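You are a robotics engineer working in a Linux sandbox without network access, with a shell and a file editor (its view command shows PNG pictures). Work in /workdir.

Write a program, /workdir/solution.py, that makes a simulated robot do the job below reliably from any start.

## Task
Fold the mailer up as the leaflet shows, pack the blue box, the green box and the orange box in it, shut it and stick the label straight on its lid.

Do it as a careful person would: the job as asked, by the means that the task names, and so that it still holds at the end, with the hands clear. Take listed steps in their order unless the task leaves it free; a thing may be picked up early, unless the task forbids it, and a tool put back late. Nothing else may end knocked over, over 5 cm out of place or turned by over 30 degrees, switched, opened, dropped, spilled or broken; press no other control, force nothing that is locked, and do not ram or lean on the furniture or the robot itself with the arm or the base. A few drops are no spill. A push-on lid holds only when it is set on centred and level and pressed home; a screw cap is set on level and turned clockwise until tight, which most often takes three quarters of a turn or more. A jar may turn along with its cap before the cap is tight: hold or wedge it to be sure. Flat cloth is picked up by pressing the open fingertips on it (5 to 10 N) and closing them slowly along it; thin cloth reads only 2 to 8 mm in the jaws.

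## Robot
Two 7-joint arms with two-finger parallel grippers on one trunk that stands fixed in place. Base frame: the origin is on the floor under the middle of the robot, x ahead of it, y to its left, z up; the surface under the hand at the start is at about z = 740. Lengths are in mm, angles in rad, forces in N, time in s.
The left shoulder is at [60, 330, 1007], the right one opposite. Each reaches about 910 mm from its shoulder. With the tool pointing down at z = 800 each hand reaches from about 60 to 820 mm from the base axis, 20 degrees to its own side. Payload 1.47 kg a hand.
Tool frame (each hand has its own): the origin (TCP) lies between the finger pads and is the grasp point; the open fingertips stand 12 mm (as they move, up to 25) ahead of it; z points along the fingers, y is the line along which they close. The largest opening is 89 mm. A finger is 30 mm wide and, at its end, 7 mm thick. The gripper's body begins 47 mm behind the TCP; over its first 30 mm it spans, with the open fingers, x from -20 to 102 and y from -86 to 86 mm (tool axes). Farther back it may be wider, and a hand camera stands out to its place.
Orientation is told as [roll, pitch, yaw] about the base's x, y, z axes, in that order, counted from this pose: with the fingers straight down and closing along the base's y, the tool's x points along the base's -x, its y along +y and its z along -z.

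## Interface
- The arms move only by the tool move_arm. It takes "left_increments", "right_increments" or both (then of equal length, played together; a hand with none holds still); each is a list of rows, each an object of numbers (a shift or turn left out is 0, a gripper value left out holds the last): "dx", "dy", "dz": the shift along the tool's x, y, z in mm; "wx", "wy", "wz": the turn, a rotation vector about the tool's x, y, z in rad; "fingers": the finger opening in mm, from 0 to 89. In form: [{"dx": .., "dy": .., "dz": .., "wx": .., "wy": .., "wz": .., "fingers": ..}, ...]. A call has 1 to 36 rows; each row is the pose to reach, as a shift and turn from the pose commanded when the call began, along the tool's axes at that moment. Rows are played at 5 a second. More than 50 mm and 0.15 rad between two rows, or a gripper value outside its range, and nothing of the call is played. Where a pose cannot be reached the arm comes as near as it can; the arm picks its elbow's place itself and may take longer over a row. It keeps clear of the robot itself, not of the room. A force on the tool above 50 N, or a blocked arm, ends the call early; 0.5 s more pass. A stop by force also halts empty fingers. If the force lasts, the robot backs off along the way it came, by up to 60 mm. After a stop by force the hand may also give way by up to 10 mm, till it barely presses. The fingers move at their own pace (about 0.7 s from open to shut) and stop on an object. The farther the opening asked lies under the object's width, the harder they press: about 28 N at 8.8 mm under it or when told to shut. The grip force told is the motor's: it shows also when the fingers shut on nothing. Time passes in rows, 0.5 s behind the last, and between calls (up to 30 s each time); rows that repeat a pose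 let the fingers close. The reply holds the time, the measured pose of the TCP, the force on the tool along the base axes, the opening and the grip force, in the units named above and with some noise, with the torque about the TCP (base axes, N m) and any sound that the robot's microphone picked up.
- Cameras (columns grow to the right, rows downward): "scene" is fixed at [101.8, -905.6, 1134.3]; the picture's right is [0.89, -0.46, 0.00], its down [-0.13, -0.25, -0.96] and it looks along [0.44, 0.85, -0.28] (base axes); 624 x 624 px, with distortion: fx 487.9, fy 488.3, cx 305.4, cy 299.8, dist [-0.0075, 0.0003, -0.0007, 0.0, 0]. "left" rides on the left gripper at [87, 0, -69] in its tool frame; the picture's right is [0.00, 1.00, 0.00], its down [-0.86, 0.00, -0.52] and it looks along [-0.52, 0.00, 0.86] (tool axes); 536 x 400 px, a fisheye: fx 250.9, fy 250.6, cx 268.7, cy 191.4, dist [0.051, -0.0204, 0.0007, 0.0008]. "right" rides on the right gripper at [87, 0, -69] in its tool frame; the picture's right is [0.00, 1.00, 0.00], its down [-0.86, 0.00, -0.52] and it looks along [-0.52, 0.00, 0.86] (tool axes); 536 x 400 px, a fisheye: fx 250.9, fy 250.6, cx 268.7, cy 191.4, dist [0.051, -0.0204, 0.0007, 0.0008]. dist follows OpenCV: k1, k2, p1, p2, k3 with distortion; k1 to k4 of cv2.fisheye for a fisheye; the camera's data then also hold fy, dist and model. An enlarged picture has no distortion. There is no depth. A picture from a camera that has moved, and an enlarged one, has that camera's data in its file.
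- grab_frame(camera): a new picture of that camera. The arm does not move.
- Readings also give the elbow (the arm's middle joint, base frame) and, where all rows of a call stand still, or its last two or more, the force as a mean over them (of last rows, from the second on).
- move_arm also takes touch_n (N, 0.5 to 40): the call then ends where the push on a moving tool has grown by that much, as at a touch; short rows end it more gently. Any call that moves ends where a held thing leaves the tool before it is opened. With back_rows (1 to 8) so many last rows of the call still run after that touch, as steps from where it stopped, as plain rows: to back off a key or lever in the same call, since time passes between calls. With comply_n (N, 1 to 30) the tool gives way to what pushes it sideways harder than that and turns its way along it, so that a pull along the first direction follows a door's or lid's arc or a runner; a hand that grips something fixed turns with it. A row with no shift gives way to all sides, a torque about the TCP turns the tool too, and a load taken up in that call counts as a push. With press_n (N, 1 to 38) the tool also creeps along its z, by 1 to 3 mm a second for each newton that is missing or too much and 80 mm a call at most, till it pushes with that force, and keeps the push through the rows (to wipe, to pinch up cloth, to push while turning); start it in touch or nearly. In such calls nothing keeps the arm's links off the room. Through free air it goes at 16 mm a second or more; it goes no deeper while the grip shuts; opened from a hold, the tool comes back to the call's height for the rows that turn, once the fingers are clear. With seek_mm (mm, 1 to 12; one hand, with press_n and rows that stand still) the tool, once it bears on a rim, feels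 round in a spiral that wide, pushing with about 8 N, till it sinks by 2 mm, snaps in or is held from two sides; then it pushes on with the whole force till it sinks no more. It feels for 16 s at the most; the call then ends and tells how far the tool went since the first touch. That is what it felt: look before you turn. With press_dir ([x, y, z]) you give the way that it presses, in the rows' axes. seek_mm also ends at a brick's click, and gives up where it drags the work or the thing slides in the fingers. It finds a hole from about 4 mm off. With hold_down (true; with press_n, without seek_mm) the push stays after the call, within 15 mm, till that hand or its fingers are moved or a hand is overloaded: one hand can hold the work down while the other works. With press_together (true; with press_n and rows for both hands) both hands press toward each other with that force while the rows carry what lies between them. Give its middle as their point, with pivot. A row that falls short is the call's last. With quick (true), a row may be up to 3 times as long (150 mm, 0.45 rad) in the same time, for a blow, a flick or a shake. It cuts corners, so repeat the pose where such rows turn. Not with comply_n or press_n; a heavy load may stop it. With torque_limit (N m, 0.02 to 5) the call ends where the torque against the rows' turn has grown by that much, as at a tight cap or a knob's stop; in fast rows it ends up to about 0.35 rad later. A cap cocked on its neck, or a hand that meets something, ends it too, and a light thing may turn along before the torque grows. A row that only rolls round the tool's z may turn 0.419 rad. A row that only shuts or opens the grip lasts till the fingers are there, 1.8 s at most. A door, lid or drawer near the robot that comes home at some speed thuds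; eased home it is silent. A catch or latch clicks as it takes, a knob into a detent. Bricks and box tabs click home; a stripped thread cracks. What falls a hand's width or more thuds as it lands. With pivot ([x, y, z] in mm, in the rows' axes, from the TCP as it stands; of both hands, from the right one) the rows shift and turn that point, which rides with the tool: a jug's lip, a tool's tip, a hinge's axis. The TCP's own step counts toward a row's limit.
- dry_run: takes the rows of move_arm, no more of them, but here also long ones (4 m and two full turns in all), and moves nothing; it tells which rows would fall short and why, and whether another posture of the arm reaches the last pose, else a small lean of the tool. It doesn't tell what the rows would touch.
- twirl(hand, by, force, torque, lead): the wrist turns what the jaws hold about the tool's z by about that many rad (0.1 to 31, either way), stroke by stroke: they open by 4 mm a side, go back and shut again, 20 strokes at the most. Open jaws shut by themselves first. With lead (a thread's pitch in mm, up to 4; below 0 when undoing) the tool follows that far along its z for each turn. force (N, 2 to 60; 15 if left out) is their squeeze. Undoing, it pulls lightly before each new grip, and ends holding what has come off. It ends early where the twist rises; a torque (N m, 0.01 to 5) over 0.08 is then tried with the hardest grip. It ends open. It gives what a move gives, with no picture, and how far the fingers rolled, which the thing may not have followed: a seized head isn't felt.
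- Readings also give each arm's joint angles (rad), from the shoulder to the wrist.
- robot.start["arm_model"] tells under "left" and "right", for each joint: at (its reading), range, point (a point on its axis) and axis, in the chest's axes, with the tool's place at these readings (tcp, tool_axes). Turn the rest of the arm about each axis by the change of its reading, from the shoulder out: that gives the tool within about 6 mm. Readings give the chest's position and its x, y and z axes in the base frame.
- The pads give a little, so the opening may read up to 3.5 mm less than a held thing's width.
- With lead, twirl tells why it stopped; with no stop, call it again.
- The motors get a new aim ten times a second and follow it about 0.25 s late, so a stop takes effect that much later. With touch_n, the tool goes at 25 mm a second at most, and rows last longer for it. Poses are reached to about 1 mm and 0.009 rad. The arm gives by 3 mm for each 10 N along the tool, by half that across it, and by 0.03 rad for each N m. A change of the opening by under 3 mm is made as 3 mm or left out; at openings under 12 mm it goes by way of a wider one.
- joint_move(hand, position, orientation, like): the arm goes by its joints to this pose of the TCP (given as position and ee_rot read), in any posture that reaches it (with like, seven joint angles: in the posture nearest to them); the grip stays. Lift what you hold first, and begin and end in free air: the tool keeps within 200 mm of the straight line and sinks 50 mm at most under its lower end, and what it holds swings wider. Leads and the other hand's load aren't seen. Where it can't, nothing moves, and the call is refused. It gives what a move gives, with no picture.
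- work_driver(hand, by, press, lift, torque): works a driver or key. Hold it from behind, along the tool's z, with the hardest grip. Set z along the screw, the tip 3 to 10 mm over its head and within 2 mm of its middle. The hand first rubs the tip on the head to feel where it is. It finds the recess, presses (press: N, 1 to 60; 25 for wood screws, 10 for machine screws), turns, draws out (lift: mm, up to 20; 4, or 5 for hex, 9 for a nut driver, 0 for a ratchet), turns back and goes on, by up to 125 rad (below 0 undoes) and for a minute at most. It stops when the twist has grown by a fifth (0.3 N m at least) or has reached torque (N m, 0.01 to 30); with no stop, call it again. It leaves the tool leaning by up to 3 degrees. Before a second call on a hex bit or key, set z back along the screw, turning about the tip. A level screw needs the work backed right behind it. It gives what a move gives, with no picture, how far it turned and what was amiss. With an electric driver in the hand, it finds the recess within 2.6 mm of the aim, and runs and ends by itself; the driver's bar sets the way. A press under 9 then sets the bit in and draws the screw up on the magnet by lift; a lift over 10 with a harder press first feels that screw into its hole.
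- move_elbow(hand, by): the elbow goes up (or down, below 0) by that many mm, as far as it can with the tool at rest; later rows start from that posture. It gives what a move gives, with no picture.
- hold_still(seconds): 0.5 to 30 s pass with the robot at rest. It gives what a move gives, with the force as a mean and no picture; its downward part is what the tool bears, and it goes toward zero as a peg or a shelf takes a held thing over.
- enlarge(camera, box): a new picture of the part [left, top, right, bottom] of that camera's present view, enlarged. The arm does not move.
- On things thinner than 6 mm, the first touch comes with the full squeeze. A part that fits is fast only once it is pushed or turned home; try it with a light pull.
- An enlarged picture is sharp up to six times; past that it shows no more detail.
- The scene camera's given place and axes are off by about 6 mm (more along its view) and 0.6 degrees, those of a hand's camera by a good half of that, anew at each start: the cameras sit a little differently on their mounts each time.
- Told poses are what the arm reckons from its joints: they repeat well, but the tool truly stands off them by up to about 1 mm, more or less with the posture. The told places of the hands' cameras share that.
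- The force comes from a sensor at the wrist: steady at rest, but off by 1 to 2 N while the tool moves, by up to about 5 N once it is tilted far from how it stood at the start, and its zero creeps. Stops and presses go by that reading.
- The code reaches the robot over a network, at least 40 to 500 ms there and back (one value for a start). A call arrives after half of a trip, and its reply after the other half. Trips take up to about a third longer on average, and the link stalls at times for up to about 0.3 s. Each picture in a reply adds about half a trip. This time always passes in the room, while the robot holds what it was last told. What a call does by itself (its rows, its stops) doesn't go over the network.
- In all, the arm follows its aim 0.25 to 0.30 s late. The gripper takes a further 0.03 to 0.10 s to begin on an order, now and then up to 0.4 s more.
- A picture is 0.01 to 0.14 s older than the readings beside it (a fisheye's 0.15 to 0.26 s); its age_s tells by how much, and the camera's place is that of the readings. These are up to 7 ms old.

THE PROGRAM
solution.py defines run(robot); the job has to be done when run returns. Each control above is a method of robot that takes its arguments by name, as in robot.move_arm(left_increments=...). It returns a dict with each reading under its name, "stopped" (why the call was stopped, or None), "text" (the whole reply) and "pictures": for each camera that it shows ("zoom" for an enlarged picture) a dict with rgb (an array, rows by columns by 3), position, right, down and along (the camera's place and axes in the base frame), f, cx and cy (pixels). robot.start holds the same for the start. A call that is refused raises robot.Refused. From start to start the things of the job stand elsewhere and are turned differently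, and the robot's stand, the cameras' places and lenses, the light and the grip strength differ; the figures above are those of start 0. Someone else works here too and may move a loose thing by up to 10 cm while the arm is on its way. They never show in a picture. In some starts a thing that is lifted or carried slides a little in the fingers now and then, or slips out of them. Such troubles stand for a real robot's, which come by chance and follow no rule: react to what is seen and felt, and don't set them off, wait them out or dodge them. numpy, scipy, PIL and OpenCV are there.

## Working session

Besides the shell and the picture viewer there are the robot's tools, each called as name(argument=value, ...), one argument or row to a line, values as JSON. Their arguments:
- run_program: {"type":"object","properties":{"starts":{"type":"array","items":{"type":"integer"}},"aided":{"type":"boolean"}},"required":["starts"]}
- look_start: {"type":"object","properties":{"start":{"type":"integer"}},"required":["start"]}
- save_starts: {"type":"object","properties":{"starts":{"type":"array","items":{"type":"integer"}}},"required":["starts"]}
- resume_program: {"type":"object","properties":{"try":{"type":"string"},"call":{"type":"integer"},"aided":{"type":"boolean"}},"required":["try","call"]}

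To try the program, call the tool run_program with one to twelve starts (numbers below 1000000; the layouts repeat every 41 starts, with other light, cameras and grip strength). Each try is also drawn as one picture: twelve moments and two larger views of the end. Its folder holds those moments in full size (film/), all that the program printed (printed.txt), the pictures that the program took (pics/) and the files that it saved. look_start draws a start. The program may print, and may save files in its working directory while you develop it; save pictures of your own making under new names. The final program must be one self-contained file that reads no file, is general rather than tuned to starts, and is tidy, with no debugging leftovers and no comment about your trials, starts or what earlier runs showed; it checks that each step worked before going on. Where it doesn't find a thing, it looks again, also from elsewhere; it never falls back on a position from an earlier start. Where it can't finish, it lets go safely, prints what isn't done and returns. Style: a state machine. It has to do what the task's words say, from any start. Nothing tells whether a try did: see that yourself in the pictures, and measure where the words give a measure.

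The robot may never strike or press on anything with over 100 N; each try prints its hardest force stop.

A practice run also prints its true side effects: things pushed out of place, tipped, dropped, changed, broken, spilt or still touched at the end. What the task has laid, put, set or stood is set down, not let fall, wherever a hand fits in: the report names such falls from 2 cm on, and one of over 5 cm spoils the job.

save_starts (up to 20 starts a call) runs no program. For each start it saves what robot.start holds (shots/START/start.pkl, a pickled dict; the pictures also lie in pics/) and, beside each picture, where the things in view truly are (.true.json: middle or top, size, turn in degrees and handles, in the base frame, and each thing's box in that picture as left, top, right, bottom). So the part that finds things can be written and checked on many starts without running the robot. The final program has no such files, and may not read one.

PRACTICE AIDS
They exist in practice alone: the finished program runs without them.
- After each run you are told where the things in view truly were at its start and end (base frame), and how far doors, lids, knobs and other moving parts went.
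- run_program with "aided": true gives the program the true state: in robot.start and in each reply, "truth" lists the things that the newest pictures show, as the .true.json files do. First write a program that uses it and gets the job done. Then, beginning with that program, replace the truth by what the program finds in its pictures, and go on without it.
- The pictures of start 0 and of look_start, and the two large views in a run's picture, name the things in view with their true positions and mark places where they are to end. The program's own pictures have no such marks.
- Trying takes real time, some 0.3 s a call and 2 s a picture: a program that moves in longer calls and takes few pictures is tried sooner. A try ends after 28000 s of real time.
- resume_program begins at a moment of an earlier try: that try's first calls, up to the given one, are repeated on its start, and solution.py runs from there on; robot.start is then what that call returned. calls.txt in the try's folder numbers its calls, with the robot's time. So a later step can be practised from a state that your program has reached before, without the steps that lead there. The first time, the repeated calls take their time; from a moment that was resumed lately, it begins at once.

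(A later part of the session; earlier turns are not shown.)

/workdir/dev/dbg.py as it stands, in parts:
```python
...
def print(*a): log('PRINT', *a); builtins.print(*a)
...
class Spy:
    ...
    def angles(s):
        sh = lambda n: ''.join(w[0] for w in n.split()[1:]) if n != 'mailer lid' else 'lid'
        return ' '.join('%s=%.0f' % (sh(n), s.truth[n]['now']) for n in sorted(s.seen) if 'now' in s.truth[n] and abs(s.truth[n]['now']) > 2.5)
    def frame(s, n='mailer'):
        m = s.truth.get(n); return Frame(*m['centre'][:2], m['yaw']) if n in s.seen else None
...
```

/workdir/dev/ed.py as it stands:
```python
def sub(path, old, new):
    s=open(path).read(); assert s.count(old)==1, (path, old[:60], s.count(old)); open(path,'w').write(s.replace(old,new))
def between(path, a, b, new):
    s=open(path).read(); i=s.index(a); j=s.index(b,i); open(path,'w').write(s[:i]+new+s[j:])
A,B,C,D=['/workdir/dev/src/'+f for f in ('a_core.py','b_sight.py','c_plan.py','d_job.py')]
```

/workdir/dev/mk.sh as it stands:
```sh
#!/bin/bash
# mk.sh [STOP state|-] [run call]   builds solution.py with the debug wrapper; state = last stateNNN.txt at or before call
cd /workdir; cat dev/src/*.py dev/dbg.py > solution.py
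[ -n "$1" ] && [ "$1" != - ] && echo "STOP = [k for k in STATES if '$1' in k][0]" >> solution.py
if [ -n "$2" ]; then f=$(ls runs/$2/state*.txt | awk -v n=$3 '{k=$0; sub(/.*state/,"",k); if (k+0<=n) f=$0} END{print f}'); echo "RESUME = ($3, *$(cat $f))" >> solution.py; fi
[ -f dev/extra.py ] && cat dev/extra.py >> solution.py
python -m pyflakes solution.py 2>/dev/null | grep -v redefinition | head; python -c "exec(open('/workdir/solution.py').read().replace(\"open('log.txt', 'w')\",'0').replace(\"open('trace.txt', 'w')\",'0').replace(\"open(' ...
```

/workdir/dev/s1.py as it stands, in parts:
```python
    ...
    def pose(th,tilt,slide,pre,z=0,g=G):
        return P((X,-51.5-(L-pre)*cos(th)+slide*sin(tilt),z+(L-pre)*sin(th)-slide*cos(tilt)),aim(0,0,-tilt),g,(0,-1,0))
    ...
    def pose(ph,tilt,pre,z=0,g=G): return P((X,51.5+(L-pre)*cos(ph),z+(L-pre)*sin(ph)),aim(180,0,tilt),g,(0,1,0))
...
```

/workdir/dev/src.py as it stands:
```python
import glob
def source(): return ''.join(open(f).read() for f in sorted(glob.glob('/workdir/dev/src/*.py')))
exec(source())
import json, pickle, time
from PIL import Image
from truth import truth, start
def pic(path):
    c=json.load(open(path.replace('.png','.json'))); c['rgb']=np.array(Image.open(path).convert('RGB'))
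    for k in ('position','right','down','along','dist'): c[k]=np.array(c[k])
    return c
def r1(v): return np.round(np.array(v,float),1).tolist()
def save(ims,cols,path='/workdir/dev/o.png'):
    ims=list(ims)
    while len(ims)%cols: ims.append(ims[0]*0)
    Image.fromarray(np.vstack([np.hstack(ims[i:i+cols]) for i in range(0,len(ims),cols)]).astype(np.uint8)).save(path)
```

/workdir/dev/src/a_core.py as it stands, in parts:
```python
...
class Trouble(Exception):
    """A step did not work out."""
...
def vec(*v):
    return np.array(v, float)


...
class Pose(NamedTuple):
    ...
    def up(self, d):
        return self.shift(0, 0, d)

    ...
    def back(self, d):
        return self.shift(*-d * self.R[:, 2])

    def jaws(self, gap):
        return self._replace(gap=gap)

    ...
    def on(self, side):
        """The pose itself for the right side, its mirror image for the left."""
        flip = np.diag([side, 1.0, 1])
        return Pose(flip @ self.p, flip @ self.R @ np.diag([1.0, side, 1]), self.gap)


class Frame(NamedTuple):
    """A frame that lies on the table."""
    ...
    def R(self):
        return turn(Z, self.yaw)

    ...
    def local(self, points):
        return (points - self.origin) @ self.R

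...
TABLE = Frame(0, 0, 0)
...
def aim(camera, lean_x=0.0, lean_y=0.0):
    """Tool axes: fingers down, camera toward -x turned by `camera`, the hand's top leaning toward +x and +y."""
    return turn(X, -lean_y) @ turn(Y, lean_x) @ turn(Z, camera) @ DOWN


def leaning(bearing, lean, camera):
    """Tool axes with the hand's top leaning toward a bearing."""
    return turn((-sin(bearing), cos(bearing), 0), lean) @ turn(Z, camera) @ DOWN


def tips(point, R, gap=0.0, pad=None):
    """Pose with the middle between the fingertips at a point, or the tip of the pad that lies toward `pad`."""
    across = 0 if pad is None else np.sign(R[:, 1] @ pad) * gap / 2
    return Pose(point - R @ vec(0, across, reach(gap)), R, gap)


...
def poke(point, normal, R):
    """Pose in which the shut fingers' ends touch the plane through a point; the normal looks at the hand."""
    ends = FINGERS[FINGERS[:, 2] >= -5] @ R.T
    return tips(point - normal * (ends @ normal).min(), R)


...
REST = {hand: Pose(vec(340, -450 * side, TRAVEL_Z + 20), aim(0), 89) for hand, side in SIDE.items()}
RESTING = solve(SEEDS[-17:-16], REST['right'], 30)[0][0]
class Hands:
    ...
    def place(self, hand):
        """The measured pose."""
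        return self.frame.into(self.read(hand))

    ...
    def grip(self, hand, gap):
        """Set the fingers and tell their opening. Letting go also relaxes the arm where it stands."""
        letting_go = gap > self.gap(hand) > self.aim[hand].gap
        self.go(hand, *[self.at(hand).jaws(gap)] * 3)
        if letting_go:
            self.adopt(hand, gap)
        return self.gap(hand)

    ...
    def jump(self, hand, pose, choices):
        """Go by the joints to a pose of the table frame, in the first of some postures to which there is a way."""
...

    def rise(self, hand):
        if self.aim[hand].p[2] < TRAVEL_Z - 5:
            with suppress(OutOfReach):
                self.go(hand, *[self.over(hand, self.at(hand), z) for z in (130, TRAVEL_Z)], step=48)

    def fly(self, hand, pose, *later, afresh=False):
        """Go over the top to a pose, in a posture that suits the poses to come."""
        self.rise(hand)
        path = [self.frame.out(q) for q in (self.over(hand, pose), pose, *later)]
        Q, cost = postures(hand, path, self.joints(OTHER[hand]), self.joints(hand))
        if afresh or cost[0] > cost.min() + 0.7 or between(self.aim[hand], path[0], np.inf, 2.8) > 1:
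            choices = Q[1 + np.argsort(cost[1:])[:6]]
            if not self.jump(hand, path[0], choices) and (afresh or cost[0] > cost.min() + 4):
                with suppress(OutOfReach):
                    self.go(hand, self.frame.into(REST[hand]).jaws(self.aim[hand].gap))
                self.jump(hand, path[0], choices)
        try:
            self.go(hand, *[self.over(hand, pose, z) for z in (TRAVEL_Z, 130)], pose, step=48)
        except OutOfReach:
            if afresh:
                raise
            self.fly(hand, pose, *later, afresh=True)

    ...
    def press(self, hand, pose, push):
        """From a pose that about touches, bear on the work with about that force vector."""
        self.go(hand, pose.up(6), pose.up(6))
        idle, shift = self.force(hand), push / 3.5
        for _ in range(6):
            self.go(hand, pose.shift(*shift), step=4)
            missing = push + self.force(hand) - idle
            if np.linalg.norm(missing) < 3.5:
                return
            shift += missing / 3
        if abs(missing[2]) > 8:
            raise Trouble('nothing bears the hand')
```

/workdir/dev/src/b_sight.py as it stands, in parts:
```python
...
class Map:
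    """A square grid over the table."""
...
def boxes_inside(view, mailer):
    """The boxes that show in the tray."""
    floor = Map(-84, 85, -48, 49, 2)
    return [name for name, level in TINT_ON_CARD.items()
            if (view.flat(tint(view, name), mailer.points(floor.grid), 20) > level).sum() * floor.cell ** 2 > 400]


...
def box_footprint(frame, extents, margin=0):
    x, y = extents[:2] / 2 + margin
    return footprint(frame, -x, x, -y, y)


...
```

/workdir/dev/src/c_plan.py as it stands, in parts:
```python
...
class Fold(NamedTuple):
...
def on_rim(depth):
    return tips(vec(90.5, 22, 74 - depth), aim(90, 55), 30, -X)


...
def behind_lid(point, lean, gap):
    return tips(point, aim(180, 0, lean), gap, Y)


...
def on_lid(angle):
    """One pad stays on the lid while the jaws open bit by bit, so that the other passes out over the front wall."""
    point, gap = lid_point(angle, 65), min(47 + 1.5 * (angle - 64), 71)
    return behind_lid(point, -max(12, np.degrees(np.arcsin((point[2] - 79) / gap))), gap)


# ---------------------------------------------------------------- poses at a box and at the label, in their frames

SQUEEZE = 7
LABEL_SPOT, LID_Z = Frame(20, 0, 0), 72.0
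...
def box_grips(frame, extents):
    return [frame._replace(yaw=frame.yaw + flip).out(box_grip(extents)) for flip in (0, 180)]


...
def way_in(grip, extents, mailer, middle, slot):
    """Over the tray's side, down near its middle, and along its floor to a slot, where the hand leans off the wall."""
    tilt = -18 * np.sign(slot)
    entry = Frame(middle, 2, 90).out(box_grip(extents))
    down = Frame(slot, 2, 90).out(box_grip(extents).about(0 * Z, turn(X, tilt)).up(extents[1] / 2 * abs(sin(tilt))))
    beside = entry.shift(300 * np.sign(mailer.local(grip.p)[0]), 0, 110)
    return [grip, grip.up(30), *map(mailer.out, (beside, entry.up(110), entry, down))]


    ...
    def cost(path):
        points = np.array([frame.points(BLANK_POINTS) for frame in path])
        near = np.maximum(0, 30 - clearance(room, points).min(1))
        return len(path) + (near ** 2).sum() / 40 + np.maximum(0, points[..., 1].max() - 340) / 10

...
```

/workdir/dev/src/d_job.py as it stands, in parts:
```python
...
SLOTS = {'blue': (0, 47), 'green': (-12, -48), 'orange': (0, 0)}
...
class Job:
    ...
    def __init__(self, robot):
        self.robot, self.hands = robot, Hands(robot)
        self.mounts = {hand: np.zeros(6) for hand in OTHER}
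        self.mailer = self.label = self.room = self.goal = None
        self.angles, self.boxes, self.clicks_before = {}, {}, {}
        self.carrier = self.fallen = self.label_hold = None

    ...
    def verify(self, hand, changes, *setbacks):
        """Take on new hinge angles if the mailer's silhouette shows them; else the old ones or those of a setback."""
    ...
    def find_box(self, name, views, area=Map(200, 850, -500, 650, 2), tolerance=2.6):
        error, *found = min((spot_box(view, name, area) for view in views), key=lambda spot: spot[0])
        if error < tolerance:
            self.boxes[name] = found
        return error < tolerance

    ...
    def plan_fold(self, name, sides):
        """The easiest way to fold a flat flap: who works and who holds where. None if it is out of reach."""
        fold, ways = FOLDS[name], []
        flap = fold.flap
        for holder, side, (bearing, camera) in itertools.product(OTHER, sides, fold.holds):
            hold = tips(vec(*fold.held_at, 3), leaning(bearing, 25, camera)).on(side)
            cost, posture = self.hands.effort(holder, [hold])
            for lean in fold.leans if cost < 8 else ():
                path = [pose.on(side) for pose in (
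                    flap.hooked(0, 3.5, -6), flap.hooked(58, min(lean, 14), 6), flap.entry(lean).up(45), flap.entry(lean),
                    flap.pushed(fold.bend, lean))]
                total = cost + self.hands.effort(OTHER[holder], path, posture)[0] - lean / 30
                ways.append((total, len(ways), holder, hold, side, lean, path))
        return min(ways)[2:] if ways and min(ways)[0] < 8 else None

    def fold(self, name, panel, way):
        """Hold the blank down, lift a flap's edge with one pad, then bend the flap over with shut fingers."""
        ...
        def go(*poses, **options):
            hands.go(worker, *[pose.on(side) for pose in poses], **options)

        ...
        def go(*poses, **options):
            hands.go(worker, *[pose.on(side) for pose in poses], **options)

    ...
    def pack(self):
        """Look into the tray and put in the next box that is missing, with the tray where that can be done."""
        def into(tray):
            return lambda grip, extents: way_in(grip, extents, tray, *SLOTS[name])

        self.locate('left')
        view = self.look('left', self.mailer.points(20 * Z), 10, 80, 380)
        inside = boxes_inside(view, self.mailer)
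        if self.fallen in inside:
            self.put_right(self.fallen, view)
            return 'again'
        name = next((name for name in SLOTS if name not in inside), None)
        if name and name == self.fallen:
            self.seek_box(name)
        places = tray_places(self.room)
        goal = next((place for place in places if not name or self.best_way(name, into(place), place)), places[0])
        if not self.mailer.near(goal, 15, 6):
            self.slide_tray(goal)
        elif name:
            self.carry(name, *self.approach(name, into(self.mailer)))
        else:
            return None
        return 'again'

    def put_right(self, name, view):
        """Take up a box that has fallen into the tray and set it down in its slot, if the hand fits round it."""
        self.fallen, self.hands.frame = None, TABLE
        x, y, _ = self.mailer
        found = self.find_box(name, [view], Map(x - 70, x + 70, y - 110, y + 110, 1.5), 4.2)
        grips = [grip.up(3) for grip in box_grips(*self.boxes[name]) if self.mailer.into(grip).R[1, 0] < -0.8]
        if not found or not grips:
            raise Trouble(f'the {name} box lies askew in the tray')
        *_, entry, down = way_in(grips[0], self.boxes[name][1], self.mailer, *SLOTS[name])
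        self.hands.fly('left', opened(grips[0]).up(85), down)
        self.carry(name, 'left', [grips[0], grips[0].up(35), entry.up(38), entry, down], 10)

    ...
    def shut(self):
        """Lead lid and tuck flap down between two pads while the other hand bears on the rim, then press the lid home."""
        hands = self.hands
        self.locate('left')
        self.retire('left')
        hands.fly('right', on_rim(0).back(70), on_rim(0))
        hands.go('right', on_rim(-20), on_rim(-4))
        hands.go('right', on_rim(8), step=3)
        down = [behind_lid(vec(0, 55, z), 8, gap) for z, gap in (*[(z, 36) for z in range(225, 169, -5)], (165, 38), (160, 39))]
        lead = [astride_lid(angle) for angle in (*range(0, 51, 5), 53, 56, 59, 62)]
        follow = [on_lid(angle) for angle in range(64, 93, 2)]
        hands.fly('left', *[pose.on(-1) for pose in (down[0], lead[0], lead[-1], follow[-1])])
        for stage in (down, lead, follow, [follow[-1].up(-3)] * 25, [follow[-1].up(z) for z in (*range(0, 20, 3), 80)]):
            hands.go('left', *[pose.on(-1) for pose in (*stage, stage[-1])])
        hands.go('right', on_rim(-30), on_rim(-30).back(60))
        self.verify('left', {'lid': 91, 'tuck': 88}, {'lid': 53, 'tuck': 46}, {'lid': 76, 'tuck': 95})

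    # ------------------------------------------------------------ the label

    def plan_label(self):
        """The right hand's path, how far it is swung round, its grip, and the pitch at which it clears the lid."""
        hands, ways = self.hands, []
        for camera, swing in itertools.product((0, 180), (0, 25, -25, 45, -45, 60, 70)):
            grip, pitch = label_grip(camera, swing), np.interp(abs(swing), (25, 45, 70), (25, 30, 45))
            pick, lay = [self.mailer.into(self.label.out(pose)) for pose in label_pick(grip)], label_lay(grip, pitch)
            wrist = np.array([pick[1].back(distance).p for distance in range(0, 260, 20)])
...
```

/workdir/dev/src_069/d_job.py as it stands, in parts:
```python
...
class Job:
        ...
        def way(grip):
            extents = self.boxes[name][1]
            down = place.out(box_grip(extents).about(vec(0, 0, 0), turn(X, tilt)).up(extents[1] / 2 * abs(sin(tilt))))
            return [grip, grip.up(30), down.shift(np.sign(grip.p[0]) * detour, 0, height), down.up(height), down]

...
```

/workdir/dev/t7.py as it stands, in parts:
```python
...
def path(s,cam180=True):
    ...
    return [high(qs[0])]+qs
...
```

```bash
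cd /workdir/dev && cp -r src src_072 && python - <<'EOF'
from ed import *
# detour with a change of posture at the resting place
sub(A, '''            if not self.jump(hand, path[0], choices) and (afresh or cost[0] > cost.min() + 4):
                with suppress(OutOfReach):
                    self.go(hand, self.frame.into(REST[hand]).jaws(self.aim[hand].gap))
                self.jump(hand, path[0], choices)
''', '''            if not self.jump(hand, path[0], choices) and (afresh or cost[0] > cost.min() + 4):
                self.detour(hand, path[0], choices)
''')
sub(A, '''    def rise(self, hand):
''', '''    def detour(self, hand, pose, choices):
        """Jump to a pose from the resting place, and change the posture there for as long as there is no way."""
        with suppress(OutOfReach):
            self.go(hand, self.frame.into(REST[hand]).jaws(self.aim[hand].gap))
        spare = [RESTING, choices[0]]
        while not self.jump(hand, pose, choices) and spare:
            self.jump(hand, REST[hand], [spare.pop()])

    def rise(self, hand):
''')
sub(A, "self.go(hand, pose.up(6), pose.up(6))\n", "self.go(hand, pose.up(6), pose.up(6), step=8)\n")
sub(D, "hold = tips(vec(*fold.held_at, 3), leaning(bearing, 25, camera)).on(side)", "hold = poke(vec(*fold.held_at, 3), Z, leaning(bearing, 25, camera)).on(side)")
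# boxes farther from the front wall
sub(C, '''    """Over the tray's side, down near its middle, and along its floor to a slot, where the hand leans off the wall."""''',
 '''    """Over the tray's side, down near its middle, and along its floor to a slot at the back, leaning off the wall."""''')
sub(C, "down = Frame(slot, 2, 90)", "down = Frame(slot, 7, 90)")
between(D, "        inside = boxes_inside(view, self.mailer)\n", "        name = next((name for name in SLOTS", '''        inside = boxes_inside(view, self.mailer)
        for name in inside:
            if self.misplaced(name, view):
                self.put_right(name)
                return 'again'
''')
between(D, "    def put_right(self, name, view):", "        *_, entry, down = way_in(grips[0]", '''    def misplaced(self, name, view):
        """Whether a box in the tray has fallen there, or lies where the tuck flap is to come down."""
        x, y, _ = self.mailer
        found = self.find_box(name, [view], Map(x - 70, x + 70, y - 110, y + 110, 1.5), 4.2)
        front = self.mailer.local(box_footprint(*self.boxes[name]))[:, 1].min()
        return found and self.retaken.count(name) < 2 and (name == self.fallen or front < -44)

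    def put_right(self, name):
        """Take up a box in the tray and set it down in its slot, if the hand fits round it."""
        self.fallen, self.hands.frame = None, TABLE
        self.retaken.append(name)
        grips = [grip.up(3) for grip in box_grips(*self.boxes[name]) if self.mailer.into(grip).R[1, 0] < -0.8]
        if not grips:
            raise Trouble(f'the {name} box lies askew in the tray')
''')
sub(D, "        self.angles, self.boxes, self.clicks_before = {}, {}, {}\n", "        self.angles, self.boxes, self.clicks_before, self.retaken = {}, {}, {}, []\n")
between(D, "        hands.fly('left', *[pose.on(-1) for pose in (down[0], lead[0]", "    # ------------------------------------------------------------ the label", '''        if self.angles['lid'] > 20:
            down, lead, follow = ([follow[-1].up(z) for z in range(top, top - 30, -5)] for top in (85, 55, 25))
        hands.fly('left', *[pose.on(-1) for pose in (down[0], lead[0], lead[-1], follow[-1])])
        for stage in (down, lead, follow, [follow[-1].up(-3)] * 25):
            hands.go('left', *[pose.on(-1) for pose in (*stage, stage[-1])])
        ajar = hands.place('left').p[2] > follow[-1].p[2] + 1
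        hands.go('left', *[follow[-1].up(z).on(-1) for z in (*range(0, 20, 3), 80, 80)])
        hands.go('right', on_rim(-30), on_rim(-30).back(60))
        if ajar:
            self.angles.update(lid=82, tuck=97)
            raise Trouble('the lid does not go home')
        self.verify('left', {'lid': 91, 'tuck': 88}, {'lid': 53, 'tuck': 46}, {'lid': 76, 'tuck': 95})

''')
EOF
sed -n '/def shut/,/the label$/p' src/d_job.py
```

```text
    def shut(self):
        """Lead lid and tuck flap down between two pads while the other hand bears on the rim, then press the lid home."""
        hands = self.hands
        self.locate('left')
        self.retire('left')
        hands.fly('right', on_rim(0).back(70), on_rim(0))
        hands.go('right', on_rim(-20), on_rim(-4))
        hands.go('right', on_rim(8), step=3)
        down = [behind_lid(vec(0, 55, z), 8, gap) for z, gap in (*[(z, 36) for z in range(225, 169, -5)], (165, 38), (160, 39))]
        lead = [astride_lid(angle) for angle in (*range(0, 51, 5), 53, 56, 59, 62)]
        follow = [on_lid(angle) for angle in range(64, 93, 2)]
        if self.angles['lid'] > 20:
            down, lead, follow = ([follow[-1].up(z) for z in range(top, top - 30, -5)] for top in (85, 55, 25))
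        hands.fly('left', *[pose.on(-1) for pose in (down[0], lead[0], lead[-1], follow[-1])])
        for stage in (down, lead, follow, [follow[-1].up(-3)] * 25):
            hands.go('left', *[pose.on(-1) for pose in (*stage, stage[-1])])
        ajar = hands.place('left').p[2] > follow[-1].p[2] + 1
        hands.go('left', *[follow[-1].up(z).on(-1) for z in (*range(0, 20, 3), 80, 80)])
        hands.go('right', on_rim(-30), on_rim(-30).back(60))
        if ajar:
            self.angles.update(lid=82, tuck=97)
            raise Trouble('the lid does not go home')
        self.verify('left', {'lid': 91, 'tuck': 88}, {'lid': 53, 'tuck': 46}, {'lid': 76, 'tuck': 95})

    # ------------------------------------------------------------ the label
```

```bash
cd /workdir/dev && python - <<'EOF'
from ed import *
between(D, "        down = [behind_lid(vec(0, 55, z)", "        hands.go('right', on_rim(-30), on_rim(-30).back(60))", '''        home = on_lid(92).on(-1)
        stages = shutting() if self.angles['lid'] < 20 else [[home.up(z) for z in range(90, -1, -6)]]
        hands.fly('left', *[stage[0] for stage in stages], home)
        for stage in (*stages, [home.up(-3)] * 25):
            hands.go('left', *stage, stage[-1])
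        ajar = hands.place('left').p[2] > home.p[2] + 1
        hands.go('left', *[home.up(z) for z in (*range(0, 20, 3), 80, 80)])
''')
sub(C, '''

# ---------------------------------------------------------------- poses at a box''', '''

def shutting():
    """The stages in which the left hand comes down astride the upright lid, leads it and follows it home."""
    down = [behind_lid(vec(0, 55, z), 8, max(36, 71 - z / 5)) for z in range(225, 159, -5)]
    stages = down, map(astride_lid, (*range(0, 51, 5), 53, 56, 59, 62)), map(on_lid, range(64, 93, 2))
    return [[pose.on(-1) for pose in stage] for stage in stages]


# ---------------------------------------------------------------- poses at a box''')
EOF
python -c "
from src import *
print([q.gap for q in shutting()[0]])"; cd ..; dev/mk.sh
```

```text
[36, 36, 36, 36, 36, 36, 36, 36, 36, 36, 36, 37.0, 38.0, 39.0]
```

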